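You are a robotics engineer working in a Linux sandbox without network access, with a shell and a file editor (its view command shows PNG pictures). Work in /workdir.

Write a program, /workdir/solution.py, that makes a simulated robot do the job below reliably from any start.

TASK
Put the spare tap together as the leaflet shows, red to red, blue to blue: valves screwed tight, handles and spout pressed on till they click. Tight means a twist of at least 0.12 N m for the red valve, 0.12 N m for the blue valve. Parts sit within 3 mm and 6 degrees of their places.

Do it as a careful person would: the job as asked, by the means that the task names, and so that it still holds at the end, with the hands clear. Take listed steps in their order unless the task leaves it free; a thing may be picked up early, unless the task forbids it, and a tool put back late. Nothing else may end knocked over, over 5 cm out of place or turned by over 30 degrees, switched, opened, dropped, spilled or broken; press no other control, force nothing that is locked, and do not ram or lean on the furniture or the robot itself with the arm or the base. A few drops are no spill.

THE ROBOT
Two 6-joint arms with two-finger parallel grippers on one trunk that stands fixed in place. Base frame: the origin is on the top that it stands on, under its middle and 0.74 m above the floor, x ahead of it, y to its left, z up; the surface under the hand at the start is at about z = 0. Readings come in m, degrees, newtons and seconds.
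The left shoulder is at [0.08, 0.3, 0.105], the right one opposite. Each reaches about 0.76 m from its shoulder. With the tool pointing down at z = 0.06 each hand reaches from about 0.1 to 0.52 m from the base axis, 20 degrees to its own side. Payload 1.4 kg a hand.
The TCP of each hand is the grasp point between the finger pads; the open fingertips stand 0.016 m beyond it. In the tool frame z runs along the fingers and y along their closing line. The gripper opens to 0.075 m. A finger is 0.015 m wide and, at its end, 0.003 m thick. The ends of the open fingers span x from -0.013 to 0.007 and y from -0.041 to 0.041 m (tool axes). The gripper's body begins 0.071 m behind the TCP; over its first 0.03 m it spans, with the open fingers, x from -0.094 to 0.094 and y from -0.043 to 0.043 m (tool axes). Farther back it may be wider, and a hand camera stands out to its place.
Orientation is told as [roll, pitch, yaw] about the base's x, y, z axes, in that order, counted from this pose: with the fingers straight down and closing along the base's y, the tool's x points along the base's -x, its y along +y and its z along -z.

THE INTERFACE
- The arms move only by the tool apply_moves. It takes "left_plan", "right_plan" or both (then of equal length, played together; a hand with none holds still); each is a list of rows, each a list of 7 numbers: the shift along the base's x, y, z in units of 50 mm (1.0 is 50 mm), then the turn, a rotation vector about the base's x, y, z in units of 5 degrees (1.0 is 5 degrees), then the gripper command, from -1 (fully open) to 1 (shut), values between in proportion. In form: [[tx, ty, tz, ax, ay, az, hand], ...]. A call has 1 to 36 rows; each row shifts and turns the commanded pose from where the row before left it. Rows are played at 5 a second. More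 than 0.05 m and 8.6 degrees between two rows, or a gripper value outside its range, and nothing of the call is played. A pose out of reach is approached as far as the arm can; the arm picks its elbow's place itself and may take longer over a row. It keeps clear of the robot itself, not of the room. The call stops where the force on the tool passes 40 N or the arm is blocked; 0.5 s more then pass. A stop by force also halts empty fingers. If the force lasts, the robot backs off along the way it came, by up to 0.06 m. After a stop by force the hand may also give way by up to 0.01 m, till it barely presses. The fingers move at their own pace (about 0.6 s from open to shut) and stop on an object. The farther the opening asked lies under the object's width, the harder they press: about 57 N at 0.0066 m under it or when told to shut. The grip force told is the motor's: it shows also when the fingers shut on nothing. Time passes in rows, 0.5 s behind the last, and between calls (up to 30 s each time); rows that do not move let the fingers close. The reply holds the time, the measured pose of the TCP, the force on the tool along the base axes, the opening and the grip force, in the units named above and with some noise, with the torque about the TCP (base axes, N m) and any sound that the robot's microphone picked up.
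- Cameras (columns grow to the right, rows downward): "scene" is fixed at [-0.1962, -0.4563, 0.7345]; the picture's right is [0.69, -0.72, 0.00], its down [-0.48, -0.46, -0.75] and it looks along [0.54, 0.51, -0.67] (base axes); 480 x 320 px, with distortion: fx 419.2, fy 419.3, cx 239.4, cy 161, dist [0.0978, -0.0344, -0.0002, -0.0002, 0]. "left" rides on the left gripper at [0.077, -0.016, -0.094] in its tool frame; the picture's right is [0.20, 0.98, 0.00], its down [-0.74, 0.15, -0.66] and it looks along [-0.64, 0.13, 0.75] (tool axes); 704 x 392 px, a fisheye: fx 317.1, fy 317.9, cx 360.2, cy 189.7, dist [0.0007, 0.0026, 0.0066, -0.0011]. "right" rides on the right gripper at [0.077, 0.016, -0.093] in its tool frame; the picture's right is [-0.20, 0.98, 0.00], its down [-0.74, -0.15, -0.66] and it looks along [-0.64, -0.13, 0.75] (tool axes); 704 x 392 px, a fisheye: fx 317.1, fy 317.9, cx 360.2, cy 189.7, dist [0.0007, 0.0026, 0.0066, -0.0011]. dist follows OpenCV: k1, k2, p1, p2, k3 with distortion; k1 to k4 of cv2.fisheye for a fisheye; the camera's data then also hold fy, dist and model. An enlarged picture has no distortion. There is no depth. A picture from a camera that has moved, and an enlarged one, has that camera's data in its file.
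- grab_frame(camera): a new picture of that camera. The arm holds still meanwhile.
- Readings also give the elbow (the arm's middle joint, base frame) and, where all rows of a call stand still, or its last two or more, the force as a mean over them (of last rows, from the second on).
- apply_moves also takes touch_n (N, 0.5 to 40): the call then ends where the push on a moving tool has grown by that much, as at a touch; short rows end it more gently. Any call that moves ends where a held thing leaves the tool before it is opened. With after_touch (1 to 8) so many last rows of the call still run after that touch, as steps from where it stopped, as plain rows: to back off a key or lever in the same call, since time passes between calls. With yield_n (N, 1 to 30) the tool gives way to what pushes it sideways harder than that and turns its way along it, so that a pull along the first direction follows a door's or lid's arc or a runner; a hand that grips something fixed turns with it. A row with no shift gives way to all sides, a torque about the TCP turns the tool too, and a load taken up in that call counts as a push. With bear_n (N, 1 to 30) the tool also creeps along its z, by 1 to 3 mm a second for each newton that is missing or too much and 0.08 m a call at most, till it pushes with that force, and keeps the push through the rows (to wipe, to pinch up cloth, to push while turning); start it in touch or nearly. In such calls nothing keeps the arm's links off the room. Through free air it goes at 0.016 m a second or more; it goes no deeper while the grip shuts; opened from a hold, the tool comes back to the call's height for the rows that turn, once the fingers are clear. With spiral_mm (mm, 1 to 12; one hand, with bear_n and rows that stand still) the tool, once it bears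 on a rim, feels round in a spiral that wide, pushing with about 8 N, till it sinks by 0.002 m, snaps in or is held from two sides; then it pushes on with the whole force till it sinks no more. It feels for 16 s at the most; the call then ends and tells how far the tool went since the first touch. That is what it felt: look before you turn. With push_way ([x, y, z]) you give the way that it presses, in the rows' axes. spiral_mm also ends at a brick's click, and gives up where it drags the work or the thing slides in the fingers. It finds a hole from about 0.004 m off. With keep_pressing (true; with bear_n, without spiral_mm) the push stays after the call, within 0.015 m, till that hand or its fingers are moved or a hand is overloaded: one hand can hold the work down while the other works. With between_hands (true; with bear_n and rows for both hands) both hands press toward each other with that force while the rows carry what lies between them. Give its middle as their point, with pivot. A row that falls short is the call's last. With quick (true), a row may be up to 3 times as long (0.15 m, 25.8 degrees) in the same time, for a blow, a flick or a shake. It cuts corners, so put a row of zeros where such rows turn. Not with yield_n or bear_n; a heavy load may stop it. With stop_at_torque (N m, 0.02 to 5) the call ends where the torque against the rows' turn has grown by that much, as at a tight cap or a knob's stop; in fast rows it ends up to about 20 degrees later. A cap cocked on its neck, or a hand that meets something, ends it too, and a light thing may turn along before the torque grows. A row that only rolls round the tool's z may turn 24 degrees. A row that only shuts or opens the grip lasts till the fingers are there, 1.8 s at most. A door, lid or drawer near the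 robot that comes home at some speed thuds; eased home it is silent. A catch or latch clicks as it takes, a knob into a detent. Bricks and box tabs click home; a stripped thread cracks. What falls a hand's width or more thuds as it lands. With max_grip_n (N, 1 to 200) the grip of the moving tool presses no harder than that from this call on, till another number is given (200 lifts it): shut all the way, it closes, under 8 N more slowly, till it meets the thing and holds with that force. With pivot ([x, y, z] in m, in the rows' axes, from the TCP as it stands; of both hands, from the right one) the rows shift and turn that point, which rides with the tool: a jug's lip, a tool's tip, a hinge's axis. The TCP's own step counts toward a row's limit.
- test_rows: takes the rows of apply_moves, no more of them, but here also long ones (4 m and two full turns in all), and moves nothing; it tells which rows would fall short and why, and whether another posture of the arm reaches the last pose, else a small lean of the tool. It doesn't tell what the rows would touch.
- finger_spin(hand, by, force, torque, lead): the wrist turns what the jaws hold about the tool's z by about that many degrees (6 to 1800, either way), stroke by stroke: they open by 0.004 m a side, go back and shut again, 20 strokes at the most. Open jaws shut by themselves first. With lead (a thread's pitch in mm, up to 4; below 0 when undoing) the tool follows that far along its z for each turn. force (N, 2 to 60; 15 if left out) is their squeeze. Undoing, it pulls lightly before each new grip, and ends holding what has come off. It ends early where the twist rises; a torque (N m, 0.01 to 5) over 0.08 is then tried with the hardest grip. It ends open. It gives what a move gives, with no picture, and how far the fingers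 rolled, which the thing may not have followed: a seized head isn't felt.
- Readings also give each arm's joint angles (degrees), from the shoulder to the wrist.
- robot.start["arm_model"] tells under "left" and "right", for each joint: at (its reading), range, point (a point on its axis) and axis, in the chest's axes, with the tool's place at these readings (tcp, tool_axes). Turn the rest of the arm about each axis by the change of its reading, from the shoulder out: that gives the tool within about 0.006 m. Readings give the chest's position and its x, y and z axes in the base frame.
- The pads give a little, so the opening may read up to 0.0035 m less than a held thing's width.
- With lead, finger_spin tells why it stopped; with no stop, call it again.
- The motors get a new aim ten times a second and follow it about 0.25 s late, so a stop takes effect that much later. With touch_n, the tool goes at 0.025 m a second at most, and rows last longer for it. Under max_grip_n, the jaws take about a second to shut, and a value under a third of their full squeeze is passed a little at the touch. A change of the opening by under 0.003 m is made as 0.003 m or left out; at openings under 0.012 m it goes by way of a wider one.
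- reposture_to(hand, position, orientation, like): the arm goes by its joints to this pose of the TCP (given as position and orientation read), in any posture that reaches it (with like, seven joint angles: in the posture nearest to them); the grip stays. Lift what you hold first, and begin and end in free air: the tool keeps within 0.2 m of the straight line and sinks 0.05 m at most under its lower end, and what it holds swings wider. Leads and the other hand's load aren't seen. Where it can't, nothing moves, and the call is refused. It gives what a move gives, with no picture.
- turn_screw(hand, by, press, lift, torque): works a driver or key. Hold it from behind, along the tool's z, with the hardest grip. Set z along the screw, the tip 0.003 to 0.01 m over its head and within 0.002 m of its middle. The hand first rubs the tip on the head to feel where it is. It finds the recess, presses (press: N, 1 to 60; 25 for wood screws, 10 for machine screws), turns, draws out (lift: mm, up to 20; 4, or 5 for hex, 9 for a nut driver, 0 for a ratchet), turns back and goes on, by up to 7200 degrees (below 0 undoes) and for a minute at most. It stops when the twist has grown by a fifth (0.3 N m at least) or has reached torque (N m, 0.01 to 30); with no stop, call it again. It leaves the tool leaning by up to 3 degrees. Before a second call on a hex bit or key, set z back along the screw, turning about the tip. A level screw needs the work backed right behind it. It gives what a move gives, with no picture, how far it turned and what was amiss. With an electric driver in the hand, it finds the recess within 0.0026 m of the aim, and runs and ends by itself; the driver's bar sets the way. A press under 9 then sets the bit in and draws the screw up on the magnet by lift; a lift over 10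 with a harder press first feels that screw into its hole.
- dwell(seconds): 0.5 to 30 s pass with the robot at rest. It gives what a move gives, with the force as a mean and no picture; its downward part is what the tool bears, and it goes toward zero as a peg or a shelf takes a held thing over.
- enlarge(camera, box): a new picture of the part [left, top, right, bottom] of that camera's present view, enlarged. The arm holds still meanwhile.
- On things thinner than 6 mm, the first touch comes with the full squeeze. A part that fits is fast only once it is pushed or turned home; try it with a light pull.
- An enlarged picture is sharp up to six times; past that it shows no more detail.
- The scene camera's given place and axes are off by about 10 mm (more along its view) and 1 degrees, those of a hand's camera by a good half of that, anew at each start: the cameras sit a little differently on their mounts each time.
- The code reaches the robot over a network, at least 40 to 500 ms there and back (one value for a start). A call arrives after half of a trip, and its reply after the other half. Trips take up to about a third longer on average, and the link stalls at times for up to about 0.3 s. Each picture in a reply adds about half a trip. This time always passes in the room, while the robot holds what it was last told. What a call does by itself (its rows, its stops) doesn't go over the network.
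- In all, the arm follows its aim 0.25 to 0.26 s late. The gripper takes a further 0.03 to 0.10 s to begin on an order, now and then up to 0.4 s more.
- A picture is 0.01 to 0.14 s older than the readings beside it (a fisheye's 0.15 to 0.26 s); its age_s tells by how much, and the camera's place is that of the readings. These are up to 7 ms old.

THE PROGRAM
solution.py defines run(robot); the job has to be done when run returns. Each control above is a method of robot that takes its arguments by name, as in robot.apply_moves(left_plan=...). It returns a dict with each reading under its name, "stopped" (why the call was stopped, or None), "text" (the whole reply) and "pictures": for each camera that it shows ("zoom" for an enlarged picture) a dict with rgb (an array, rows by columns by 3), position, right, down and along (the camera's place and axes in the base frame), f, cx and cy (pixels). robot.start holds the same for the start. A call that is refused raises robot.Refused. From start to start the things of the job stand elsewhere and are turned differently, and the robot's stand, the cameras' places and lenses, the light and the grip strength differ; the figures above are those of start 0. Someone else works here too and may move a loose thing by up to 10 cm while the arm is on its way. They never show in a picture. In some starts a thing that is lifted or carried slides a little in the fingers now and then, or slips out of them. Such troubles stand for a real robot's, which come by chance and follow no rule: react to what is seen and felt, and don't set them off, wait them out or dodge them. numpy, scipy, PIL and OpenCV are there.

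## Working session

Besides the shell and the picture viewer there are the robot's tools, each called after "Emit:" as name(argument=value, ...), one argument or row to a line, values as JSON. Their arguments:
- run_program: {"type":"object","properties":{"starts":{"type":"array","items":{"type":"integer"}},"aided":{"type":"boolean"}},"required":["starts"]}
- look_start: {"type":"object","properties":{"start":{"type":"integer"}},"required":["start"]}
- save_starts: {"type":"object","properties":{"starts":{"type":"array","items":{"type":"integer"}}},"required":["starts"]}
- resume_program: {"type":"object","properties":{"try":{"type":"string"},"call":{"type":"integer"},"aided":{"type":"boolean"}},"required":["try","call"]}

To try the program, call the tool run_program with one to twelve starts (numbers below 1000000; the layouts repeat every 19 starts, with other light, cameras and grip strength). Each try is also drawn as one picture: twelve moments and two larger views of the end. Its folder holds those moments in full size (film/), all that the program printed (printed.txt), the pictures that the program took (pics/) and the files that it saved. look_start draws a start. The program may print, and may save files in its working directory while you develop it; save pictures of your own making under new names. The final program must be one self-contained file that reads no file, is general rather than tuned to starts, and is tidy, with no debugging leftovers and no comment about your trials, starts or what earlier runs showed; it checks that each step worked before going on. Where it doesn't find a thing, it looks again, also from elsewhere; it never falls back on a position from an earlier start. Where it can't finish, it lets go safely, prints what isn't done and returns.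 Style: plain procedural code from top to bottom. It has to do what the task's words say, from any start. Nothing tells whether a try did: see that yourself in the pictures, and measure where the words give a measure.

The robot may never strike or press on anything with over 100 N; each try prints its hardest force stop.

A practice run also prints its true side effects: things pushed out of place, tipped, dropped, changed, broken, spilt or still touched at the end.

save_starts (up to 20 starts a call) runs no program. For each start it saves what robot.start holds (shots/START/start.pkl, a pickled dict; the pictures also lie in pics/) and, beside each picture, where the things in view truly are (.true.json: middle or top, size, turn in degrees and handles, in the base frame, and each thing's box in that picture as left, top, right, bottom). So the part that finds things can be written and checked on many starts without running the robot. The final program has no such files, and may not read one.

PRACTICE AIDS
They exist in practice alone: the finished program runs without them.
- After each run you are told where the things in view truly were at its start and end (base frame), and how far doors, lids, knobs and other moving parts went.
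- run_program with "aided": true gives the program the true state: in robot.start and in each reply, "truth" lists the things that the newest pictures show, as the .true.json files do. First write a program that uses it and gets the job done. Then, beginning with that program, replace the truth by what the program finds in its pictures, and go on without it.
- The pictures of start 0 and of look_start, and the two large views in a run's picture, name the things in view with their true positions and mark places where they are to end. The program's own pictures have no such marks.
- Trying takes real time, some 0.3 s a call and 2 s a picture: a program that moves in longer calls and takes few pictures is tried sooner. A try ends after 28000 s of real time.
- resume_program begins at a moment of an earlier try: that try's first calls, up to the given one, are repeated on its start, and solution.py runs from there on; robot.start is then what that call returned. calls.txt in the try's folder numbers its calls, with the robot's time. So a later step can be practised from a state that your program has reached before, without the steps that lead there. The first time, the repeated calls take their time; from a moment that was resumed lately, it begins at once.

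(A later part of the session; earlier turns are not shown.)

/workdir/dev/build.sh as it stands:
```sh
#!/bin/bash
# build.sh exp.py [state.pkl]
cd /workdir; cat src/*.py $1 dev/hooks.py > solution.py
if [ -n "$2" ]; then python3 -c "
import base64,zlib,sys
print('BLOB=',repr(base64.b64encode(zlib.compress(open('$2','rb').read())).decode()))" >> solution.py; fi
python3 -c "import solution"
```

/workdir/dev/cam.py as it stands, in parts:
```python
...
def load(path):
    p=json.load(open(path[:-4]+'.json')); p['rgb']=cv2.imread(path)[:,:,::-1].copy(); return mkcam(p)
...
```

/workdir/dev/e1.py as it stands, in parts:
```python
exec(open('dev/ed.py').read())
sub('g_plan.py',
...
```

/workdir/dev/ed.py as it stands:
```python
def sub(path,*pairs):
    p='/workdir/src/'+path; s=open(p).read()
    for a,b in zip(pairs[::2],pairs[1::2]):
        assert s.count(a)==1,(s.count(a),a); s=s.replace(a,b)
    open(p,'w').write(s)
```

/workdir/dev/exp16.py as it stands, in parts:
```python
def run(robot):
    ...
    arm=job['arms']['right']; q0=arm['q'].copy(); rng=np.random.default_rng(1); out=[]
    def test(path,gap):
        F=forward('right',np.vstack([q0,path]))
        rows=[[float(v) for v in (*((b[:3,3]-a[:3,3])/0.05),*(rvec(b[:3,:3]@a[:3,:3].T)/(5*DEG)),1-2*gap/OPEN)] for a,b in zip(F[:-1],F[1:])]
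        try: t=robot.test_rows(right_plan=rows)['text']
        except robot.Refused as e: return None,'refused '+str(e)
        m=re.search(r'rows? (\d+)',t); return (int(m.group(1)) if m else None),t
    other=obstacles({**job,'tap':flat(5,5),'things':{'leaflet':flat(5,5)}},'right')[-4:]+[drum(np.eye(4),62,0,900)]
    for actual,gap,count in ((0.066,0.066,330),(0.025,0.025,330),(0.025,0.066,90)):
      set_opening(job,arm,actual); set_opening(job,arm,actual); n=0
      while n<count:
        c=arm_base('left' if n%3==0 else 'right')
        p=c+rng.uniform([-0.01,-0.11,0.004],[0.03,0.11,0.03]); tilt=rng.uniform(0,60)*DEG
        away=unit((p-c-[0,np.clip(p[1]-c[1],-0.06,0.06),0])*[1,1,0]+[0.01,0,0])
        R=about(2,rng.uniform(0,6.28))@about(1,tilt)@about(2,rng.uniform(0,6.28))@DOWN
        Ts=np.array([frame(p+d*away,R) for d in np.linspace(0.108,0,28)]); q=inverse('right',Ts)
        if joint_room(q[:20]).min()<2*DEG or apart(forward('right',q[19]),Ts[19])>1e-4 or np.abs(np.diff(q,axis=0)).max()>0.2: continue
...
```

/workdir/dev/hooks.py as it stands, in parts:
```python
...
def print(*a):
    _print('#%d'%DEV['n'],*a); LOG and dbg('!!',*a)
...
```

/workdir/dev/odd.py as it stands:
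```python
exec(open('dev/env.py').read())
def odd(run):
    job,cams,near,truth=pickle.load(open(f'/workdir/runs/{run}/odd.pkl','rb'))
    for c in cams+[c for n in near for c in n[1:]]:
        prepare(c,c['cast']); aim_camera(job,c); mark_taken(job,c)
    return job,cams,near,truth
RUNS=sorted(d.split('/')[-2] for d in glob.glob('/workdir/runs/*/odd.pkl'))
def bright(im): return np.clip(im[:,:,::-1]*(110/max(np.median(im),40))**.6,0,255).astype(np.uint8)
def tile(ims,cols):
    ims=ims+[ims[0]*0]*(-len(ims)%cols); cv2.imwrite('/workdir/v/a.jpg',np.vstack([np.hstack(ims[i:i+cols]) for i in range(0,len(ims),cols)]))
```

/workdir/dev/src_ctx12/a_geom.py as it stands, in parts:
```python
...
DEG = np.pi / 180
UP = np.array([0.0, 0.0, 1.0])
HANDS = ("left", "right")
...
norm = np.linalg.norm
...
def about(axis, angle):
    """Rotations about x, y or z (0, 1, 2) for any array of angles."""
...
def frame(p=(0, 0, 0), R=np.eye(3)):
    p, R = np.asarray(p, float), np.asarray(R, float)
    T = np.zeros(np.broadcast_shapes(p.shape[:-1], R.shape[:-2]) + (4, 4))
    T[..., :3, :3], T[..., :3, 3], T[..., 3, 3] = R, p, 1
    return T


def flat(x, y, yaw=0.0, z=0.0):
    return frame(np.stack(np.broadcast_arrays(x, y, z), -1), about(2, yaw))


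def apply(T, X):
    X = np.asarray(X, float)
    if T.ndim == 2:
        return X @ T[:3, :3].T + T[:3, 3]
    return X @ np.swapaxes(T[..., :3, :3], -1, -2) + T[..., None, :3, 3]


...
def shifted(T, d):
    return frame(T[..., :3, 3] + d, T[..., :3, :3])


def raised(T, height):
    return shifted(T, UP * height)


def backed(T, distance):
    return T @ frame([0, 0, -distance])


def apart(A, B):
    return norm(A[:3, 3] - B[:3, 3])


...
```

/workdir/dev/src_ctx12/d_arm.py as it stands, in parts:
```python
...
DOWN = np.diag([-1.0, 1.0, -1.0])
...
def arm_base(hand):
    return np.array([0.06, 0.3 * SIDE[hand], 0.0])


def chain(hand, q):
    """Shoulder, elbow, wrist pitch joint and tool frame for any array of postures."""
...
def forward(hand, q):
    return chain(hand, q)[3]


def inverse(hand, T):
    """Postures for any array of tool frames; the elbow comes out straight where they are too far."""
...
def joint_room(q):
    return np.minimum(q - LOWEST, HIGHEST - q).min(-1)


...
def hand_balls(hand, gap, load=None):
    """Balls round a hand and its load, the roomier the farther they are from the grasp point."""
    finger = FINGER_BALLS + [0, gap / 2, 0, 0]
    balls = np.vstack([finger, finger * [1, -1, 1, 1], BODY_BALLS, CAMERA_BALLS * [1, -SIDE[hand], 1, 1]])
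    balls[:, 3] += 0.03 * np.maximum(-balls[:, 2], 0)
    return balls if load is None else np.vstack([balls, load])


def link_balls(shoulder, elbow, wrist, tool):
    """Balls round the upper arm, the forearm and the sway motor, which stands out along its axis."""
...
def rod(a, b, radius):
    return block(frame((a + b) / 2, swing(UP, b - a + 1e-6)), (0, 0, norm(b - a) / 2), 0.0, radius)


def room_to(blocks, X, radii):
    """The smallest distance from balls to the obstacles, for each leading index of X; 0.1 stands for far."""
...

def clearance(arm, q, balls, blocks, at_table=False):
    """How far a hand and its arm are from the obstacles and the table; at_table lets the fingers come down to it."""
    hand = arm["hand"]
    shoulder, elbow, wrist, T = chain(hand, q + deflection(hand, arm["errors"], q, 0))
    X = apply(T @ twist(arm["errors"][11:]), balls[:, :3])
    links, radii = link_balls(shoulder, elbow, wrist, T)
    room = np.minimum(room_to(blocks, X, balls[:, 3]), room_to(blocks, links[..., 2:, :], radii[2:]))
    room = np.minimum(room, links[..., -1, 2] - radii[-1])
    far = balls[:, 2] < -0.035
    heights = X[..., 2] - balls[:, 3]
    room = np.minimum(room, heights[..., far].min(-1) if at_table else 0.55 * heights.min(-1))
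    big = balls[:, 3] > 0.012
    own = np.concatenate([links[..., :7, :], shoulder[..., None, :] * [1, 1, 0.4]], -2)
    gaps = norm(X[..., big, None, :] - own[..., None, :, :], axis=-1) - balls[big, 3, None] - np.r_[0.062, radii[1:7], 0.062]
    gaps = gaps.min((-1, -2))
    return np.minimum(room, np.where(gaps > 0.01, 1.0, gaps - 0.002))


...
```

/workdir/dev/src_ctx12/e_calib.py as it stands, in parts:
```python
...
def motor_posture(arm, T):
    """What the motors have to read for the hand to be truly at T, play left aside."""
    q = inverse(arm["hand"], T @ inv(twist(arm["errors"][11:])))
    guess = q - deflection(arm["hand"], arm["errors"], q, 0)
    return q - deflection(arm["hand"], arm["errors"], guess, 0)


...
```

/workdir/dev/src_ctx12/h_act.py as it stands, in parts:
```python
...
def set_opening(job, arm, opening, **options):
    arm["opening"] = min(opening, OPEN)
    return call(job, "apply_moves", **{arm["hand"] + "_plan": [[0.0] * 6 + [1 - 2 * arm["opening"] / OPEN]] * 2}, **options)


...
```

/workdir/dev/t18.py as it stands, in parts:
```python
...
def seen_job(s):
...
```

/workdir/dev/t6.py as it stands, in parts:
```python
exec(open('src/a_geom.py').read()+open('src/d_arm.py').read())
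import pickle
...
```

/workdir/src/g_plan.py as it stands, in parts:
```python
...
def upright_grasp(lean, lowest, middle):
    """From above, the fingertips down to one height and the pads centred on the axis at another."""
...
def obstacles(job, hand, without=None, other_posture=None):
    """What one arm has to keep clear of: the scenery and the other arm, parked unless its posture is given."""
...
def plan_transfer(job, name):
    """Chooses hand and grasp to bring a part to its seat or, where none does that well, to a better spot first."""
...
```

View /workdir/v/a.jpg

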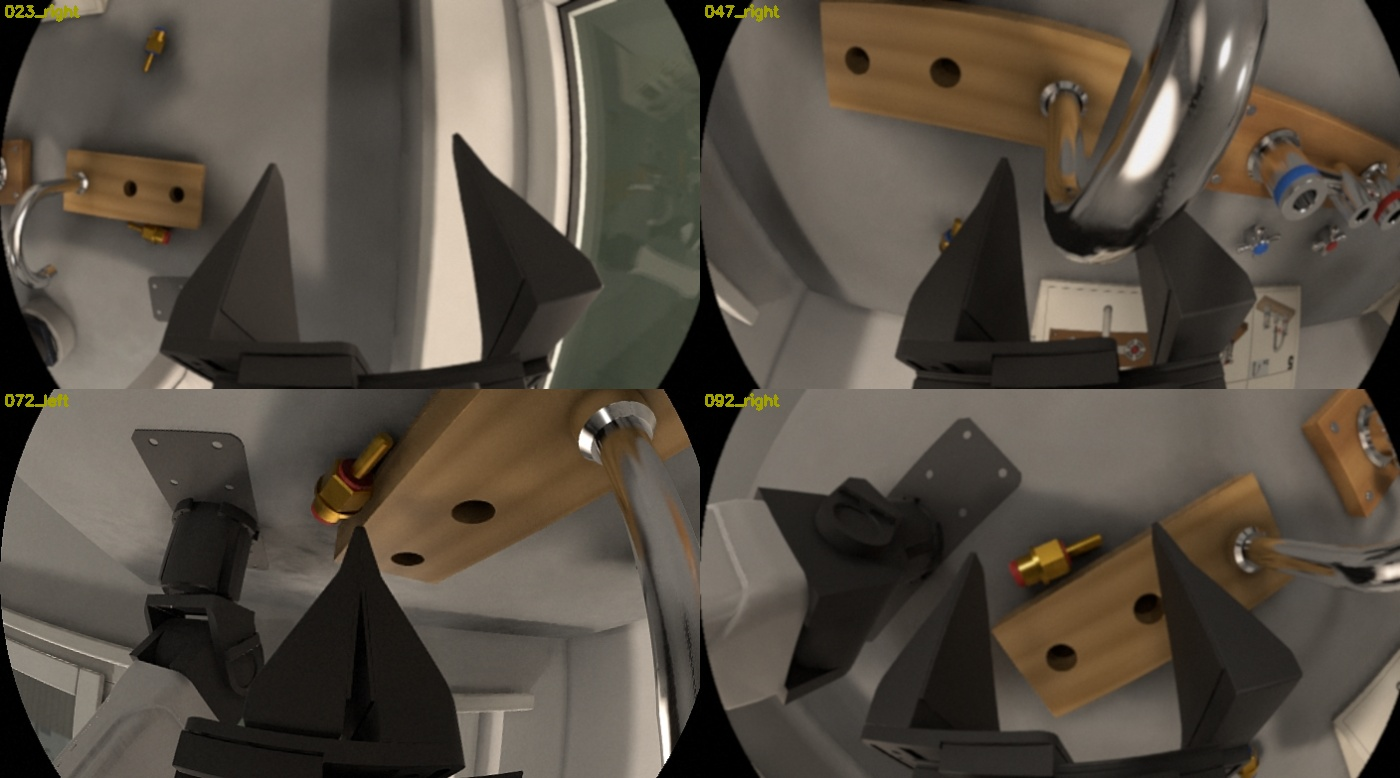

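```bash
cd /workdir; cp -r src dev/src_ctx13; cat dev/t18.py; cat dev/ed.py; python3 - <<'E'
exec(open('dev/ed.py').read())
sub('d_arm.py','''def clearance(arm, q, balls, blocks, at_table=False):
    """How far a hand and its arm are from the obstacles and the table; at_table lets the fingers come down to it."""
''','''# The robot doesn't let a hand come nearer than this to the arms' feet and to the camera's pole.
SHUNNED = [rod(*(arm_base(hand) + [(0, -0.073, 0.043), (0, 0.073, 0.043)]), 0.04) for hand in HANDS] + [rod(0 * UP, 0.09 * UP, 0.056)]


def clearance(arm, q, balls, blocks, at_table=False):
    """How far a hand and its arm are from the obstacles and the table; at_table lets the fingers come down to it."""
''','''    gaps = gaps.min((-1, -2))
''','''    gaps = np.minimum(gaps.min((-1, -2)), room_to(SHUNNED, apply(forward(hand, q), balls[:, :3]), balls[:, 3]))
''')
E
cat dev/env.py
```

```text
exec(open('dev/env.py').read())
def true_job(s):
    job,cams,tr=pickle.load(open(f'/workdir/v/survey{s}.pkl','rb')); job['parts']={}; job['things']={}
    d={t['name']:t for t in tr}; P=lambda t,o=0:flat(*t['centre'][:2],(t['yaw']+o)*DEG)
    for a in job['arms'].values(): a['errors'][0]=0; a['q']=np.array([-58,-38,103,82,24,111])*DEG*([1]*6 if a['hand']=='right' else [-1,1,1,1,-1,-1])
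    return job
def seen_job(s):
    import os
    f=f'v/seen{s}.pkl'
    if os.path.exists(f):
        j=pickle.load(open(f,'rb'))
        for a in j['arms'].values(): a['failed']=[]; a['load']=None
        j.update(clicked=set(),on_tap=set(),fallen=set(),doubts=[])
        return j
    job,cams,tr=survey(s); job['things']=th={}; job['parts']=p={}
    th['leaflet']=find_leaflet(cams)
    for c in cams: mark_taken(job,c)
    T=find_board(job,cams,HOLDER)
    if T is not None: th['holder']=T; p['spout']=find_spout(cams,T)[0]
    T=find_board(job,cams,FILTER_BLOCK); th['kit']=flat(*T[:2,3],wrap(yaw_of(T),np.pi))
    for k in('valve','handle','shroud'):
        for i,f_ in enumerate(agreed(job,cams,k)[:2]): p[(f_['colour'] or COLOURS[i])+' '+k]=f_['T']
    for a in job['arms'].values(): a['q']=np.array([-58,-38,103,82,24,111])*DEG*([1]*6 if a['hand']=='right' else [-1,1,1,1,-1,-1])
    pickle.dump(job,open(f,'wb')); return job
if __name__=='__main__':
  for s in map(int,sys.argv[1:]) if sys.argv[1:] else sorted(SURVEYS):
    job=seen_job(s); o=[]; t0=time.time()
    for n in [c+' '+k for k in('valve','shroud','handle') for c in COLOURS]+['spout']:
        if n not in job['parts']: o.append('missing'); continue
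        txt=''
        for it in range(3):
            try: p=plan_transfer(job,n)
            except Trouble: txt+='FAIL'; break
            G=p['tool']; txt+='%s%+.0f%s:%.1f'%(p['hand'][0].upper(),np.arccos(-G[2,2])/DEG*np.sign(G[2,0]),'w%.0f/%.0f'%(p['width']*1e3,p['opening']*1e3) if 'valve' in n else 'z%.0f'%(G[2,3]*1e3) if n=='spout' else '',p['score'])+('' if p['to_seat'] else '>')
            job['parts'][n]=p['end']
            if p['to_seat']: break
        job['parts'][n]=seat(job['tap'],n); o.append(txt)
    print(s,' | '.join(o),'%.0fs'%(time.time()-t0),flush=True)
def sub(path,*pairs):
    p='/workdir/src/'+path; s=open(p).read()
    for a,b in zip(pairs[::2],pairs[1::2]):
        assert s.count(a)==1,(s.count(a),a); s=s.replace(a,b)
    open(p,'w').write(s)
import glob
for f in sorted(glob.glob('/workdir/src/*.py'))+['/workdir/dev/util.py']: exec(compile(open(f).read(),f,'exec'))
```

```bash
cd /workdir; (timeout 560 python3 dev/t18.py 0 1 2 4 5 6 7 8 9 > v/a.txt 2>&1 &  timeout 560 python3 dev/t18.py 10 11 12 13 14 15 16 17 18 > v/b.txt 2>&1; wait); cat v/a.txt v/b.txt
```

```text
0 R-96w62/74:1.0>R-65w22/44:1.9 | R+65w22/44:1.4 | L+0:1.5 | L+10:1.5 | L-10:1.9 | L-10:1.9 | R+20z54:1.9 4s
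1 L+55w22/44:1.4 | R+70w7/15:0.4>R-65w22/44:1.9 | L+0:1.6 | L+35:0.4 | L-10:1.9 | L-10:1.9 | R+20z54:1.9 7s
2 L-70w22/44:1.6 | L+120w19/27:0.8>L-65w22/44:1.9 | L-10:1.4 | L+10:1.5 | L-10:1.9 | missing | L+20z69:0.8>L+25z39:1.1 6s
4 R-80w22/44:1.2 | R-130w19/33:0.9>R-65w22/44:1.9 | L+0:1.5 | L+10:1.5 | L+10:1.8 | L-10:1.9 | R+20z54:1.4>L+20z54:1.7 7s
5 R+65w22/44:1.4 | R-130w19/27:0.5>R-70w22/44:1.8 | L+10:1.5 | L+10:1.3 | L-10:1.9 | L-20:1.6 | R+20z54:1.9 5s
Traceback (most recent call last):
  File "/workdir/dev/t18.py", line 34, in <module>
    G=p['tool']; txt+='%s%+.0f%s:%.1f'%(p['hand'][0].upper(),np.arccos(-G[2,2])/DEG*np.sign(G[2,0]),'w%.0f/%.0f'%(p['width']*1e3,p['opening']*1e3) if 'valve' in n else 'z%.0f'%(G[2,3]*1e3) if n=='spout' else '',p['score'])+('' if p['to_seat'] else '>')
      ~^^^^^^^^
KeyError: 'tool'
10 R-70w22/44:1.6 | R+55w19/27:0.1>R-65w22/44:1.9 | L-10:1.4 | L+0:1.6 | L-10:1.9 | L-10:1.9 | L+20z54:1.9 6s
11 L+55w22/44:1.8 | R-80w22/44:1.2 | L+0:1.6 | L+40:-2.0 | L-10:1.9 | L-10:1.9 | L+20z54:1.9 5s
12 R-65w22/44:1.9 | L-120w22/44:1.4>R-65w22/36:1.6 | L+10:1.5 | L+10:1.5 | L-10:1.9 | L-10:1.9 | L+20z54:1.6 5s
13 R+55w22/44:1.8 | R-110w22/44:1.4>R-65w22/44:1.9 | R+0:1.6 | R+0:1.6 | R+0:1.2 | R-30:1.2 | R+20z54:1.9 5s
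14 R+90w19/27:0.6>R-65w22/44:1.9 | L-130w19/27:-0.8>R-65w22/44:1.8 | L+10:1.5 | L+10:1.5 | L-10:1.9 | L-10:1.9 | R+20z54:1.3>L+20z54:1.7 9s
15 R+65w22/44:0.9 | R-120w19/41:1.1>R-65w22/44:1.9 | L+0:1.6 | L+0:1.6 | L+10:1.6 | L-10:1.1 | R+20z54:1.4>L+25z54:1.7 7s
16 L+80w19/41:1.3>R-65w22/44:1.9 | R+65w22/44:1.4 | L+0:1.5 | L+10:1.5 | L-10:1.9 | L-10:1.9 | L+20z54:1.9 6s
17 R-100w22/44:1.4>R-65w22/44:1.8 | R-65w22/44:1.9 | L-10:1.5 | L+10:1.5 | L-10:1.9 | L-10:1.8 | L+20z54:1.8 5s
18 R-120w22/44:1.4>R-65w22/44:1.9 | R-70w22/44:1.2 | L+0:1.5 | L+20:1.3 | L-10:1.9 | R+0:1.6 | R+20z54:1.9 4s
```

```bash
cd /workdir; sed -i "s/except Trouble: txt+='FAIL'; break/except Trouble: txt+='FAIL'; break\n            if 'tool' not in p: txt+='NONE'; break/" dev/t18.py; ls -d runs/*start11 runs/*start30 runs/*start49 runs/*start1 runs/*start39 runs/*start20 2>/dev/null; grep -n "blue shroud" -A12 runs/025_start11/log.txt runs/025_start11/printed.txt 2>/dev/null | cut -c1-260 | head -60; (timeout 560 python3 dev/t18.py 6 7 8 9)
```

```text
runs/002_start1
runs/003_start1
runs/004_start1
runs/005_start1
runs/006_start1
runs/010_start1
runs/010_start11
runs/021_start1
runs/023_start1
runs/024_start1
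runs/025_start11
runs/033_start39
runs/039_start39
runs/040_start39
runs/046_start11
runs/025_start11/log.txt:1:{'spout': array([321., -99.,  29.]), 'red valve': array([458., -59.,  15.]), 'blue valve': array([ 315., -335.,   15.]), 'red handle': array([395., 218.,   0.]), 'blue handle': array([260., 285.,  -0.]), 'red shroud': array([451., 36
runs/025_start11/log.txt-2-== mark red_valve call 16 t 19.6
runs/025_start11/log.txt-3-   d001 fit tap q=0.80 n=356 moved [-0.5 -1.7  0.6  0.1  1.  -0. ]
runs/025_start11/log.txt-4-   d002 fit valve q=0.75 n=199 moved [ 0.9 -2.8  0.6 -3.3 -2.4 28.5]
runs/025_start11/log.txt-5-   d003 fit valve q=0.69 n=700 moved [-1.6  0.8 -0.6 -0.3 -0.   1.5]
runs/025_start11/log.txt-6-red valve {'opening': 0.044, 'width': 0.022, 'cost': 0.09460579150472115, 'seats': True, 'score': 1.8639590011900637, 'hand': 'left', 'to_seat': True} [ 0.77  0.   -0.64] [0.28 0.16 0.06]
runs/025_start11/log.txt-7-   d004 fit valve q=0.73 n=172 moved [ 6.   3.8 -3.1  0.  -1.6 33.6]
runs/025_start11/log.txt-8-   d005 fit valve q=0.69 n=749 moved [-1.   0.6  1.7  0.4  1.4 -2. ]
runs/025_start11/log.txt-9-   d006 fit valve q=0.78 n=180 moved [ 1.1  1.1 -3.  -0.3  0.5 32. ]
runs/025_start11/log.txt-10-   d007 fit valve q=0.69 n=799 moved [-0.9  0.5  2.3  0.2 -0.5 -0.6]
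runs/025_start11/log.txt-11-gap 0.0213 0.022 [-0.7 -0.4 -0.5]
runs/025_start11/log.txt-12-   #30 left {} F [0.2, 0.2, -0.9] gap 0.0 | stopped in row 5 (left hand): the held thing left the tool
runs/025_start11/log.txt-13-!! red valve: the red valve has slipped from the fingers
--
runs/025_start11/log.txt:190:blue shroud {'opening': 0.066, 'width': 0.038, 'cost': 1.0, 'seats': True, 'score': 0.3862240194332833, 'hand': 'left', 'to_seat': True} [ 0.57  0.   -0.82] [0.29 0.01 0.08]
runs/025_start11/log.txt-191-   d104 fit shroud q=0.59 n=103 moved [-0.6 -0.2 -0.6  0.8  0.6 -0. ]
runs/025_start11/log.txt-192-   d105 fit shroud q=0.72 n=396 moved [-0.1  0.5  0.1 -0.5  0.   1.4]
runs/025_start11/log.txt-193-   d106 fit shroud q=0.59 n=112 moved [ 0.3 -0.6 -0.3  0.6 -0.2  0.5]
runs/025_start11/log.txt-194-   d107 fit shroud q=0.70 n=400 moved [-0.1  0.5  0.4 -0.5  0.1 -0.4]
runs/025_start11/log.txt-195-gap 0.0381 0.038 [0.1 0.  0.1]
runs/025_start11/log.txt-196-   d108 fit shroud q=0.55 n=90 moved [ 0.2  0.3 -0.7  0.2 -1.6 -0.7]
runs/025_start11/log.txt-197-   d109 fit shroud q=0.58 n=358 moved [0.3 0.5 0.4 0.5 0.  2.3]
runs/025_start11/log.txt-198-   d110 fit tap q=0.75 n=171 moved [-1.8 -1.6 -1.4 -1.3  1.5 -0.3]
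runs/025_start11/log.txt-199-   d111 fit shroud q=0.68 n=96 moved [-0.4 -0.3  0.5 -1.7  0.9  2.3]
runs/025_start11/log.txt-200-   d112 fit shroud q=0.69 n=364 moved [ 0.3  0.4 -0.2  1.2  0.8  0.5]
runs/025_start11/log.txt-201-miss [-0.42  2.29  6.23 -1.15 -0.62 -0.11]
runs/025_start11/log.txt-202-   d113 fit tap q=0.77 n=139 moved [-2.1 -0.8 -1.8 -1.   1.8 -0.2]
--
runs/025_start11/log.txt:227:seat blue shroud [-1.03  0.58 -0.36  0.2  -1.7  -0.  ]
runs/025_start11/log.txt-228-== mark red_handle call 369 t 700.6
runs/025_start11/log.txt-229-   d129 fit tap q=0.76 n=134 moved [-2.2 -1.  -2.3  0.2  0.2 -0.1]
runs/025_start11/log.txt-230-   d130 fit handle q=0.56 n=188 moved [-0.6  0.3  0.3 -0.6  0.  -2. ]
runs/025_start11/log.txt-231-   d131 fit handle q=0.57 n=659 moved [ 0.7  0.4 -3.2  0.2 -0.2 -0. ]
runs/025_start11/log.txt-232-   d132 fit handle q=0.58 n=135 moved [-0.3  0.3 -1.4  0.3  0.1  2.4]
runs/025_start11/log.txt-233-red handle {'opening': 0.056, 'width': 0.026, 'cost': 0.08163265306122448, 'seats': True, 'score': 1.9068391110833962, 'hand': 'left', 'to_seat': True} [-0.17  0.   -0.98] [0.28 0.17 0.11]
runs/025_start11/log.txt-234-   d133 fit handle q=0.48 n=200 moved [ 2.3  0.7 -3.4 -0.1 -0.2 -0.8]
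runs/025_start11/log.txt-235-   d134 fit handle q=0.44 n=652 moved [-1.1 -1.1  2.8  0.2  0.3  1.4]
runs/025_start11/log.txt-236-   d135 fit handle q=0.54 n=228 moved [ 0.9 -0.3  0.4  0.3  0.1 -1. ]
runs/025_start11/log.txt-237-   d136 fit handle q=0.54 n=694 moved [-0.4  0.1  0.9  0.5  0.   0.4]
runs/025_start11/log.txt-238-gap 0.0265 0.026 [ 0.3 -0.5  6.2]
runs/025_start11/log.txt-239-   d137 fit handle q=0.52 n=163 moved [ 0.5  0.1 -0.9  0.7  2.9  1.1]
--
runs/025_start11/log.txt:370:!! DONE ['red valve', 'blue valve', 'red shroud', 'blue shroud', 'red handle', 'blue handle', 'spout']
--
runs/025_start11/printed.txt:3:#531 DONE ['red valve', 'blue valve', 'red shroud', 'blue shroud', 'red handle', 'blue handle', 'spout']
6 NONE | R+60w22/44:1.5 | L+0:1.6 | L+0:1.6 | L-10:1.9 | L-10:1.9 | L+20z54:1.9 3s
7 R+55w22/44:1.3 | L+55w22/44:1.8 | L+10:1.4 | L+10:1.3 | L-10:1.9 | R+0:1.8 | R+20z54:1.9 1s
8 R+55w22/36:1.1 | R+70w22/44:0.8 | R+10:1.5 | R+20:1.3 | R-10:1.9 | R-10:1.7 | R+20z54:1.6 1s
9 L+60w22/44:1.3 | R+65w22/44:1.4 | L+0:1.2 | L+0:1.6 | L-10:1.9 | L+0:1.9 | R+30z55:1.2 1s
```

```bash
cd /workdir; cat > dev/t72.py <<'E'
exec(open('dev/t18.py').read().split("if __name__")[0])
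S=list(SHUNNED)
for s,n in ((11,'blue shroud'),(1,'blue shroud'),(6,'blue shroud')):
    job=seen_job(s); print(s,job['parts'][n][:3,3])
    for use in (0,1):
        SHUNNED[:]=S if use else []
        p=plan_transfer(job,n); arm=job['arms'][p['hand']]; T=p['start']@p['tool']
        b=hand_balls(p['hand'],p['opening'])
        for TT in (T,backed(T,0.018),raised(T,0.026)):
            q=motor_posture(arm,TT); X=apply(forward(p['hand'],q),b[:,:3]); d=room_to(S,X[:,None],b[:,3:])
            print('  ',use,round(p['score'],2),p['opening'],T[:3,2],T[:3,0],'gap %.1f ball %d'%(d.min()*1e3,d.argmin()),'nominal-true',(forward(p['hand'],q)-TT)[:3,3]*1e3)
data=pickle.load(open('v/probe.pkl','rb'))
import collections
by=collections.defaultdict(list)
for a,g,T,own in data:
    if own<0.02: continue
    b=hand_balls('right',a); d=room_to(S[:2],apply(T,b[:,:3])[:,None],b[:,3:]); k=d.argmin()
    by[k%21 if k<42 else k].append(d.min()*1e3)
for k in sorted(by): print(k,(hand_balls('right',0)[k]*1e3).round(),len(by[k]),np.percentile(by[k],[10,50,90]).round(1))
E
python3 dev/t72.py
```

```text
11 [0.14 0.29 0.  ]
   0 -2.02 0.052 [-0.45 -0.45 -0.77] [-0.54 -0.54  0.64] gap 22.2 ball 5 nominal-true [ 3.2   2.35 -7.43]
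   0 -2.02 0.052 [-0.45 -0.45 -0.77] [-0.54 -0.54  0.64] gap 25.0 ball 2 nominal-true [ 3.57  2.24 -7.29]
   0 -2.02 0.052 [-0.45 -0.45 -0.77] [-0.54 -0.54  0.64] gap 13.4 ball 0 nominal-true [ 3.39  2.44 -7.44]
   1 -2.02 0.052 [-0.45 -0.45 -0.77] [-0.54 -0.54  0.64] gap 22.2 ball 5 nominal-true [ 3.2   2.35 -7.43]
   1 -2.02 0.052 [-0.45 -0.45 -0.77] [-0.54 -0.54  0.64] gap 25.0 ball 2 nominal-true [ 3.57  2.24 -7.29]
   1 -2.02 0.052 [-0.45 -0.45 -0.77] [-0.54 -0.54  0.64] gap 13.4 ball 0 nominal-true [ 3.39  2.44 -7.44]
1 [0.13 0.24 0.  ]
   0 0.43 0.066 [-0.57  0.   -0.82] [-0.82  0.    0.57] gap 35.1 ball 0 nominal-true [ 7.99 -5.61 -6.05]
   0 0.43 0.066 [-0.57  0.   -0.82] [-0.82  0.    0.57] gap 39.2 ball 0 nominal-true [ 8.24 -5.66 -5.94]
   0 0.43 0.066 [-0.57  0.   -0.82] [-0.82  0.    0.57] gap 26.6 ball 0 nominal-true [ 8.28 -5.7  -5.83]
   1 0.43 0.066 [-0.57  0.   -0.82] [-0.82  0.    0.57] gap 35.1 ball 0 nominal-true [ 7.99 -5.61 -6.05]
   1 0.43 0.066 [-0.57  0.   -0.82] [-0.82  0.    0.57] gap 39.2 ball 0 nominal-true [ 8.24 -5.66 -5.94]
   1 0.43 0.066 [-0.57  0.   -0.82] [-0.82  0.    0.57] gap 26.6 ball 0 nominal-true [ 8.28 -5.7  -5.83]
6 [0.25 0.36 0.  ]
   0 1.56 0.066 [ 0.  0. -1.] [-0.87 -0.5   0.  ] gap 84.9 ball 59 nominal-true [13.26 -1.9  -0.16]
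   0 1.56 0.066 [ 0.  0. -1.] [-0.87 -0.5   0.  ] gap 94.7 ball 59 nominal-true [13.23 -1.91 -0.01]
   0 1.56 0.066 [ 0.  0. -1.] [-0.87 -0.5   0.  ] gap 99.4 ball 59 nominal-true [13.21 -1.92  0.05]
   1 1.56 0.066 [ 0.  0. -1.] [-0.87 -0.5   0.  ] gap 84.9 ball 59 nominal-true [13.26 -1.9  -0.16]
   1 1.56 0.066 [ 0.  0. -1.] [-0.87 -0.5   0.  ] gap 94.7 ball 59 nominal-true [13.23 -1.91 -0.01]
   1 1.56 0.066 [ 0.  0. -1.] [-0.87 -0.5   0.  ] gap 99.4 ball 59 nominal-true [13.21 -1.92  0.05]
0 [ 5.  1. 15.  2.] 2 [-2.2 -0.3  1.6]
1 [-5.  1. 16.  2.] 2 [0.9 0.9 0.9]
2 [5. 2. 8. 2.] 6 [0.2 1.5 3.4]
3 [-3.  2.  8.  2.] 1 [0.8 0.8 0.8]
4 [-11.   2.   8.   2.] 3 [0.2 1.2 2. ]
5 [4. 2. 0. 3.] 16 [-1.8  1.1  3.2]
7 [-18.   2.   0.   3.] 11 [-2.3 -1.1  2.9]
8 [  3.   4. -12.   4.] 44 [-2.6  1.   3.4]
9 [-12.   4. -12.   4.] 1 [0.8 0.8 0.8]
10 [-27.   4. -12.   4.] 7 [-0.9  0.7  2.8]
11 [  0.   6. -26.   8.] 83 [-1.8  0.8  3.7]
12 [-18.   6. -26.   8.] 4 [-1.7 -0.1  1.1]
13 [-36.   6. -26.   8.] 13 [-1.2  1.   3.3]
14 [ -3.   9. -41.  11.] 70 [-2.8  0.9  3.7]
15 [-26.   9. -41.  11.] 5 [-5.  -3.  -1.5]
16 [-48.   9. -41.  11.] 11 [-4.1 -1.9  0.1]
17 [ -5.  12. -59.  15.] 20 [-3.9  0.1  3.5]
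18 [-31.  12. -59.  15.] 4 [-6.  -4.1 -3.4]
19 [-57.  12. -59.  15.] 1 [0. 0. 0.]
42 [ -7. -30. -77.  17.] 2 [-2. -1.  0.]
59 [  85.   17. -100.   24.] 3 [-5.7 -5.1 -2.1]
```

```bash
cd /workdir; ls runs/046_start11 | head; cat > dev/t73.py <<'E'
exec(open('dev/t18.py').read().split("if __name__")[0])
job=seen_job(11); n='blue shroud'; P=job['parts'][n]; print(P[:3,3],{k:v[:3,3].round(3) for k,v in job['parts'].items()})
arm=job['arms']['left']; print(arm['errors'][:6]/DEG)
for hand in HANDS:
  arm=job['arms'][hand]; blocks=obstacles(job,hand,n); rows=[]
  for lean,yaw,op in product(range(-70,71,10),range(0,360,15),(0.052,)):
    T=P@flat(0,0,yaw*DEG)@upright_grasp(lean,4,9)
    W=np.array([backed(T,0.04),backed(T,0.018),T,raised(T,0.026)]); q=motor_posture(arm,W); b=hand_balls(hand,op)
    jr=joint_room(q)/DEG
    if jr.min()>-6: rows.append((min(jr.min(),clearance(arm,q,b,blocks,True).min()*1e3),lean,T[:3,2],T[:3,0],jr,clearance(arm,q,b,blocks,True)*1e3,clearance(arm,q,b,[],True)*1e3,q[2]/DEG))
  print(hand)
  for r in sorted(rows,key=lambda r:-r[0])[:12]: print(' ',*[np.round(v,1) for v in r[1:]])
E
python3 dev/t73.py
```

```text
pics
[0.14 0.29 0.  ] {'spout': array([ 0.32, -0.1 ,  0.03]), 'red valve': array([ 0.46, -0.06,  0.01]), 'blue valve': array([ 0.31, -0.33,  0.01]), 'blue handle': array([ 0.26,  0.28, -0.  ]), 'red handle': array([ 0.39,  0.22, -0.  ]), 'red shroud': array([ 0.45,  0.37, -0.  ]), 'blue shroud': array([0.14, 0.29, 0.  ])}
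[ 1.95  0.19 -0.52  2.58 -1.35  0.47]
left
  40 [-0.5 -0.5 -0.8] [-0.5 -0.5  0.6] [12.1 17.2 20.7 14.6] [30.1 13.2 -0.9 -2. ] [30.1 13.2 -0.9 -2. ] [ 26.1  11.4 139.3  65.4  -9.9 -13.6]
  40 [-0.6 -0.3 -0.8] [-0.7 -0.4  0.6] [11.1 16.2 20.5 13.7] [11.6 -1.7 -2.5  3.6] [30.1  5.2 -2.3  3.6] [ 16.   13.3 136.8  66.5  -6.9  -9.8]
  30 [-0.4 -0.4 -0.9] [-0.6 -0.6  0.5] [14.1 19.4 17.2 16.5] [ 45.5   0.1  -5.3 -10.4] [ 52.9   0.1  -5.3 -10.4] [ 24.3  -0.  142.8  63.   -8.4 -16.8]
  30 [-0.4 -0.2 -0.9] [-0.8 -0.4  0.5] [13.6 18.8 19.3 16.1] [ 31.3  -1.4 -11.5  -1.1] [ 52.9  -1.4 -11.5  -1.1] [ 14.8   2.1 140.7  63.7  -5.7 -12. ]
  40 [-0.3 -0.6 -0.8] [-0.4 -0.7  0.6] [13.2 18.4 17.6 15.6] [ 30.1  -0.7 -13.4 -14.7] [ 30.1  -0.7 -13.4 -14.7] [ 36.5   8.8 142.4  64.  -12.8 -17.3]
  40 [-0.6  0.  -0.8] [-0.8  0.   0.6] [10.  15.  19.2 12.6] [  2.8  -8.1 -16.2  -8.6] [  2.8  -4.8 -16.2  -8.6] [ -3.8  15.2 134.4  67.8  -0.3  -1.9]
  40 [-0.6 -0.2 -0.8] [-0.7 -0.2  0.6] [10.4 15.4 19.7 13. ] [  3.1 -13.8 -16.5  -2.6] [ 7.7  0.3 -9.4 -2.6] [  6.1  14.6 135.2  67.3  -3.6  -5.8]
  20 [-0.3 -0.2 -0.9] [-0.8 -0.5  0.3] [15.6 19.1 15.4 18.1] [  2.5  -7.3 -18.6  -8.7] [  2.5  -7.3 -18.6  -8.7] [ 12.9  -9.7 144.6  61.4  -4.2 -14.7]
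  30 [-0.5 -0.1 -0.9] [-0.8 -0.2  0.5] [13.2 18.4 20.8 15.7] [  3.4  -9.9 -18.7 -10.7] [  3.4  -9.9 -18.7 -10.7] [  5.4   3.6 139.2  64.2  -2.9  -7.1]
  50 [-0.7 -0.4 -0.6] [-0.6 -0.3  0.8] [ 9.8 14.8 19.1 12.5] [ -3.8  -8.1 -19.7  -6.3] [  6.   -8.1 -19.7  -1.5] [ 15.9  21.8 137.2  67.9  -8.4  -8.4]
  50 [-0.5 -0.5 -0.6] [-0.5 -0.5  0.8] [11.2 16.3 20.3 13.8] [  6.   -8.1 -19.7  -8.9] [  6.   -8.1 -19.7  -8.9] [ 25.9  20.1 139.7  66.4 -12.2 -11.7]
  20 [-0.2 -0.2 -0.9] [-0.7 -0.7  0.3] [15.6 17.4 13.6 17.8] [ -6.4 -13.  -13.2 -20. ] [ -6.4 -13.  -13.2 -20. ] [ 21.6 -12.  146.4  61.3  -6.3 -20.7]
right
  30 [-0.4  0.4 -0.9] [-0.6  0.6  0.5] [-3.8 -5.  -6.  -6. ] [18.5  9.2 -2.6  3.8] [52.9 33.8 18.2 44.2] [ 70.7  63.6  40.5  60.5  26.  122. ]
  -50 [-0.5  0.5 -0.6] [ 0.5 -0.5 -0.8] [17.7 16.5 14.9  8.6] [ -6.6 -15.8 -10.3  -8.5] [19.8  5.6 -6.  20. ] [ 72.4  60.2  44.9  45.   41.9 -48.6]
  -50 [-0.4  0.7 -0.6] [ 0.3 -0.6 -0.8] [42.  39.1 36.2 32.6] [  8.7  -6.  -18.  -17.4] [19.8  5.6 -6.  20. ] [ 74.2  49.9  66.2  23.4  32.3 -31.2]
  -50 [-0.2  0.7 -0.6] [ 0.2 -0.6 -0.8] [54.3 50.4 46.8 43.8] [ -4.1 -16.4 -26.5 -24.2] [19.8  5.6 -6.  20. ] [ 76.7  44.8  76.8  11.4  20.2 -16.9]
  -60 [-0.4  0.8 -0.5] [ 0.2 -0.4 -0.9] [43.2 44.4 45.4 45.4] [-10.4 -21.4 -30.4  -4.4] [-10.4 -21.4 -30.4  -4.4] [ 72.4  46.3  79.9   3.5  38.6 -26.5]
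  -60 [-0.2  0.8 -0.5] [ 0.1 -0.5 -0.9] [58.3 59.2 60.  58. ] [-10.4 -21.4 -30.4 -13.6] [-10.4 -21.4 -30.4  -4.4] [ 75.5  41.8  90.   -8.8  24.  -13.8]
  -60 [ 0.   0.9 -0.5] [-0.  -0.5 -0.9] [55.8 60.8 60.7 60.7] [-10.4 -21.4 -30.4 -23.2] [-10.4 -21.4 -30.4  -4.4] [ 79.3  39.7  94.7 -14.3   8.   -3.4]
  -60 [ 0.2  0.8 -0.5] [-0.1 -0.5 -0.9] [55.8 56.2 56.6 56.6] [-19.2 -26.6 -32.1 -30.1] [-12.8 -21.4 -30.4  -4.4] [ 83.4  39.7  94.8 -14.4  -8.5   6.2]
  -60 [-0.6  0.6 -0.5] [ 0.4 -0.4 -0.9] [31.5 32.5 30.9 27.6] [-32.5 -21.4 -30.4  -8.6] [-10.4 -21.4 -30.4  -4.4] [ 70.2  55.1  60.9  26.3  50.5 -44.1]
  -50 [ 0.   0.8 -0.6] [-0.  -0.6 -0.8] [59.9 55.6 51.6 48.8] [-16.8 -25.7 -32.8 -27.8] [19.8  4.  -6.  20. ] [79.7 42.5 81.6  5.9  6.7 -4.5]
  -40 [-0.3  0.6 -0.8] [ 0.4 -0.7 -0.6] [21.6 19.  16.1  9.4] [-10.9 -23.9 -34.3 -31. ] [48.7 31.9 18.1 44.1] [ 76.1  57.8  46.1  44.1  25.5 -33.9]
  -50 [ 0.2  0.7 -0.6] [-0.2 -0.6 -0.8] [56.4 55.6 51.7 48.8] [-28.2 -32.5 -35.5 -32.8] [ -2.2  -7.2 -10.9   5.2] [83.  42.5 81.7  5.9 -7.2  7.3]
```

```bash
cd /workdir; cat > dev/t74.py <<'E'
exec(open('dev/odd.py').read())
import collections
out=pickle.load(open('runs/050_start0/probe.pkl','rb'))
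def why(t):
    m=re.search(r'row \d+: ([^;)]*)',t); return m.group(1) if m else t[:40]
def parts(T,g):
    q=inverse('right',T); shoulder,elbow,wrist,T=chain('right',q); balls=hand_balls('right',g)
    X=apply(T,balls[:,:3]); links,radii=link_balls(shoulder,elbow,wrist,T); big=np.flatnonzero(balls[:,3]>0.012)
    own=np.concatenate([links[:7],shoulder[None]*[1,1,0.4]])
    gaps=norm(X[big,None]-own[None],axis=-1)-balls[big,3,None]-np.r_[0.062,radii[1:7],0.062]
    i,j=np.unravel_index(gaps.argmin(),gaps.shape)
    return gaps.min()*1e3,big[i],j,room_to(SHUNNED,X,balls[:,3])*1e3
by=collections.defaultdict(list); ok=collections.defaultdict(list)
for a,g,Ts,k,t in out:
    if Ts[0][1,3]>0 or (k and k<=9): continue
    n=28 if k is None else k-9
    if k and 'body' in why(t):
        o,i,j,s=parts((Ts[k-9]+Ts[k-10])/2,a)
        if s>6: by[i if i>=42 else i%21,j].append(o)
    for T in Ts[:n]:
        o,i,j,s=parts(T,a); ok[i if i>=42 else i%21,j].append(o)
B=hand_balls('right',0)
for k in sorted(set(by)|set(ok)):
    if min(ok[k]+[99])<5 or by[k]: print(k,(B[k[0]]*1e3).round(),'boundary',np.sort(by[k]).round(),'ok down to',np.sort(ok[k])[:3].round())
print([t for a,g,Ts,k,t in out if k][:3])
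E
python3 dev/t74.py
```

```text
(17, 0) [ -5.  12. -59.  15.] boundary [] ok down to [-6. -2.  0.]
(17, 7) [ -5.  12. -59.  15.] boundary [] ok down to [-3. -3. -3.]
(19, 0) [-57.  12. -59.  15.] boundary [] ok down to [ 3.  7. 11.]
(42, 0) [ -7. -30. -77.  17.] boundary [] ok down to [-12.  -8.  -5.]
(44, 0) [ -7.  30. -77.  17.] boundary [] ok down to [-13. -10.  -8.]
(45, 0) [-44. -30. -77.  17.] boundary [] ok down to [-5. -5. -1.]
(47, 0) [-44.  30. -77.  17.] boundary [] ok down to [-3. -0.  1.]
(48, 0) [-81. -30. -77.  17.] boundary [] ok down to [-1. -0.  3.]
(56, 0) [  25.    6. -112.   12.] boundary [] ok down to [-10.  -8.]
(57, 0) [  45.   10. -108.   12.] boundary [] ok down to [-5. -3.]
(59, 0) [  85.   17. -100.   24.] boundary [-20.] ok down to [-21. -20. -19.]
(59, 7) [  85.   17. -100.   24.] boundary [] ok down to [3. 4. 6.]
["right hand would fall short: row 22, 23, 24, 25, 26, 27, 28, 29, 30, 31, 32, 33, 34, 35, 36 (row 22: the arm would meet the robot's body; short by 0.005 m and 0.0 degrees; no clear posture reaches the last pose from here)", 'right hand would fall short: row 6, 24, 25, 26, 27, 28, 29, 30, 31, 32, 33, 34, 35, 36 (row 6: joint 4 at its end (1 is at the shoulder); short by 0.008 m and 3.0 degrees; no clear posture reaches the last pose from here)', 'right hand would fall short: row 6, 21, 22, 23, 24, 25, 26, 27, 28, 29, 30, 31, 32, 33, 34, 35, 36 (row 6: joint 4 at its end (1 is at the shoulder); short by 0.041 m and 21.0 degrees; no clear posture reaches the last pose from here)']
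```

```bash
cd /workdir; python3 - <<'E'
s=open('dev/exp16.py').read()
a=s.index("    for actual,gap,count in")
s=s[:a]+'''    def parts(q,g):
        shoulder,elbow,wrist,T=chain('right',q); balls=hand_balls('right',g)
        X=apply(T,balls[:,:3]); links,radii=link_balls(shoulder,elbow,wrist,T); big=balls[:,3]>0.012
        gaps=norm(X[...,big,None,:]-links[...,None,:7,:],axis=-1)-balls[big,3,None]-np.r_[0.062,radii[1:7]]
        return gaps.min((-1,-2)),room_to(SHUNNED,X,balls[:,3]),(X[...,2]-balls[:,3]).min(-1)
    gap=0.055; set_opening(job,arm,gap); set_opening(job,arm,gap); n=0; c=arm_base('right'); t0=__import__('time').time()
    while n<600:
        N=2000; h=rng.uniform(-60,60,N)*DEG; away=np.c_[np.cos(h),np.sin(h),0*h]
        p=c+away*rng.uniform(0.03,0.16,(N,1))+UP*rng.uniform(0.005,0.09,(N,1))
        R=about(2,rng.uniform(0,6.28,N))@about(1,rng.uniform(0,75,N)*DEG)@about(2,rng.uniform(0,6.28,N))@DOWN
        q=inverse('right',frame(p,R)); o,s,z=parts(q,gap)
        for k in np.flatnonzero((o<-0.03)&(s>0.004)&(z>-0.005)&(joint_room(q)>2*DEG))[:20]:
            Ts=np.array([frame(p[k]+d*away[k],R[k]) for d in np.linspace(0.081,0,28)]); q=inverse('right',Ts)
            if joint_room(q).min()<2*DEG or apart(forward('right',q[19]),Ts[19])>1e-4 or np.abs(np.diff(q,axis=0)).max()>0.2 or parts(q[0],gap)[0]<0: continue
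            n+=1
            above=inverse('right',shifted(Ts[0],0.08*away[k]+0.04*UP))
            path=np.vstack([np.linspace(q0,above,7)[1:],(above+q[0])/2,q[0],q]); kk,t=test(path,gap)
            out.append((gap,gap,Ts,kk,t))
    pickle.dump(out,open('probe.pkl','wb'))
'''
open('dev/exp17.py','w').write(s)
E
dev/build.sh dev/exp17.py
```

```text
(no output)
```

Emit:
run_program(
  starts=[0],
  aided=true,
)

```text
start 0: the program ran to its end; ended at 81 s after 607 calls; force stops 0; side effects: none; picture: runs/051_start0/film.png
truly, at the start (base frame, m): valve shroud middle [0.446, 0.367, 0.014], turned -143.0 degrees; valve shroud middle [0.411, 0.191, 0.014], turned 81.0 degrees; red valve middle [0.221, -0.228, 0.013], turned -122.0 degrees; red cross handle middle [0.32, 0.27, 0.014], turned 7.0 degrees; blue valve middle [0.437, -0.203, 0.011], turned 145.0 degrees; blue cross handle middle [0.306, 0.413, 0.014], turned 96.0 degrees; swan spout middle [0.289, -0.157, 0.089], turned -84.0 degrees; valve holder middle [0.352, -0.221, 0.014], turned -80.0 degrees; tap leaflet middle [0.578, 0.098, 0.133], turned -91.0 degrees; filter spout middle [0.387, 0.548, 0.085], turned -30.0 degrees; hose connector middle [0.32, 0.58, 0.036], turned -90.0 degrees; spout holder middle [0.36, 0.58, 0.013], turned -90.0 degrees; flow knob middle [0.23, 0.58, 0.011], turned -90.0 degrees; filter housing middle [0.425, 0.685, 0.051], turned -90.0 degrees; filter housing middle [0.33, 0.685, 0.051], turned -90.0 degrees; filter housing middle [0.235, 0.685, 0.051], turned -90.0 degrees
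truly, at the end (base frame, m): valve shroud middle [0.446, 0.367, 0.014], turned -143.0 degrees; valve shroud middle [0.411, 0.191, 0.014], turned 81.0 degrees; red cross handle middle [0.32, 0.27, 0.014], turned 7.0 degrees; blue valve middle [0.437, -0.203, 0.011], turned 145.0 degrees; blue cross handle middle [0.306, 0.413, 0.014], turned 96.0 degrees; swan spout middle [0.289, -0.157, 0.089], turned -84.0 degrees; valve holder middle [0.352, -0.221, 0.014], turned -80.0 degrees; filter spout middle [0.387, 0.548, 0.085], turned -30.0 degrees; hose connector middle [0.32, 0.58, 0.036], turned -90.0 degrees; flow knob middle [0.23, 0.58, 0.011], turned -90.0 degrees; spout holder middle [0.36, 0.58, 0.013], turned -90.0 degrees; tap leaflet middle [0.578, 0.098, 0.133], turned -91.0 degrees; filter housing middle [0.235, 0.685, 0.051], turned -90.0 degrees; filter housing middle [0.33, 0.685, 0.051], turned -90.0 degrees; filter housing middle [0.425, 0.685, 0.051], turned -90.0 degrees
```

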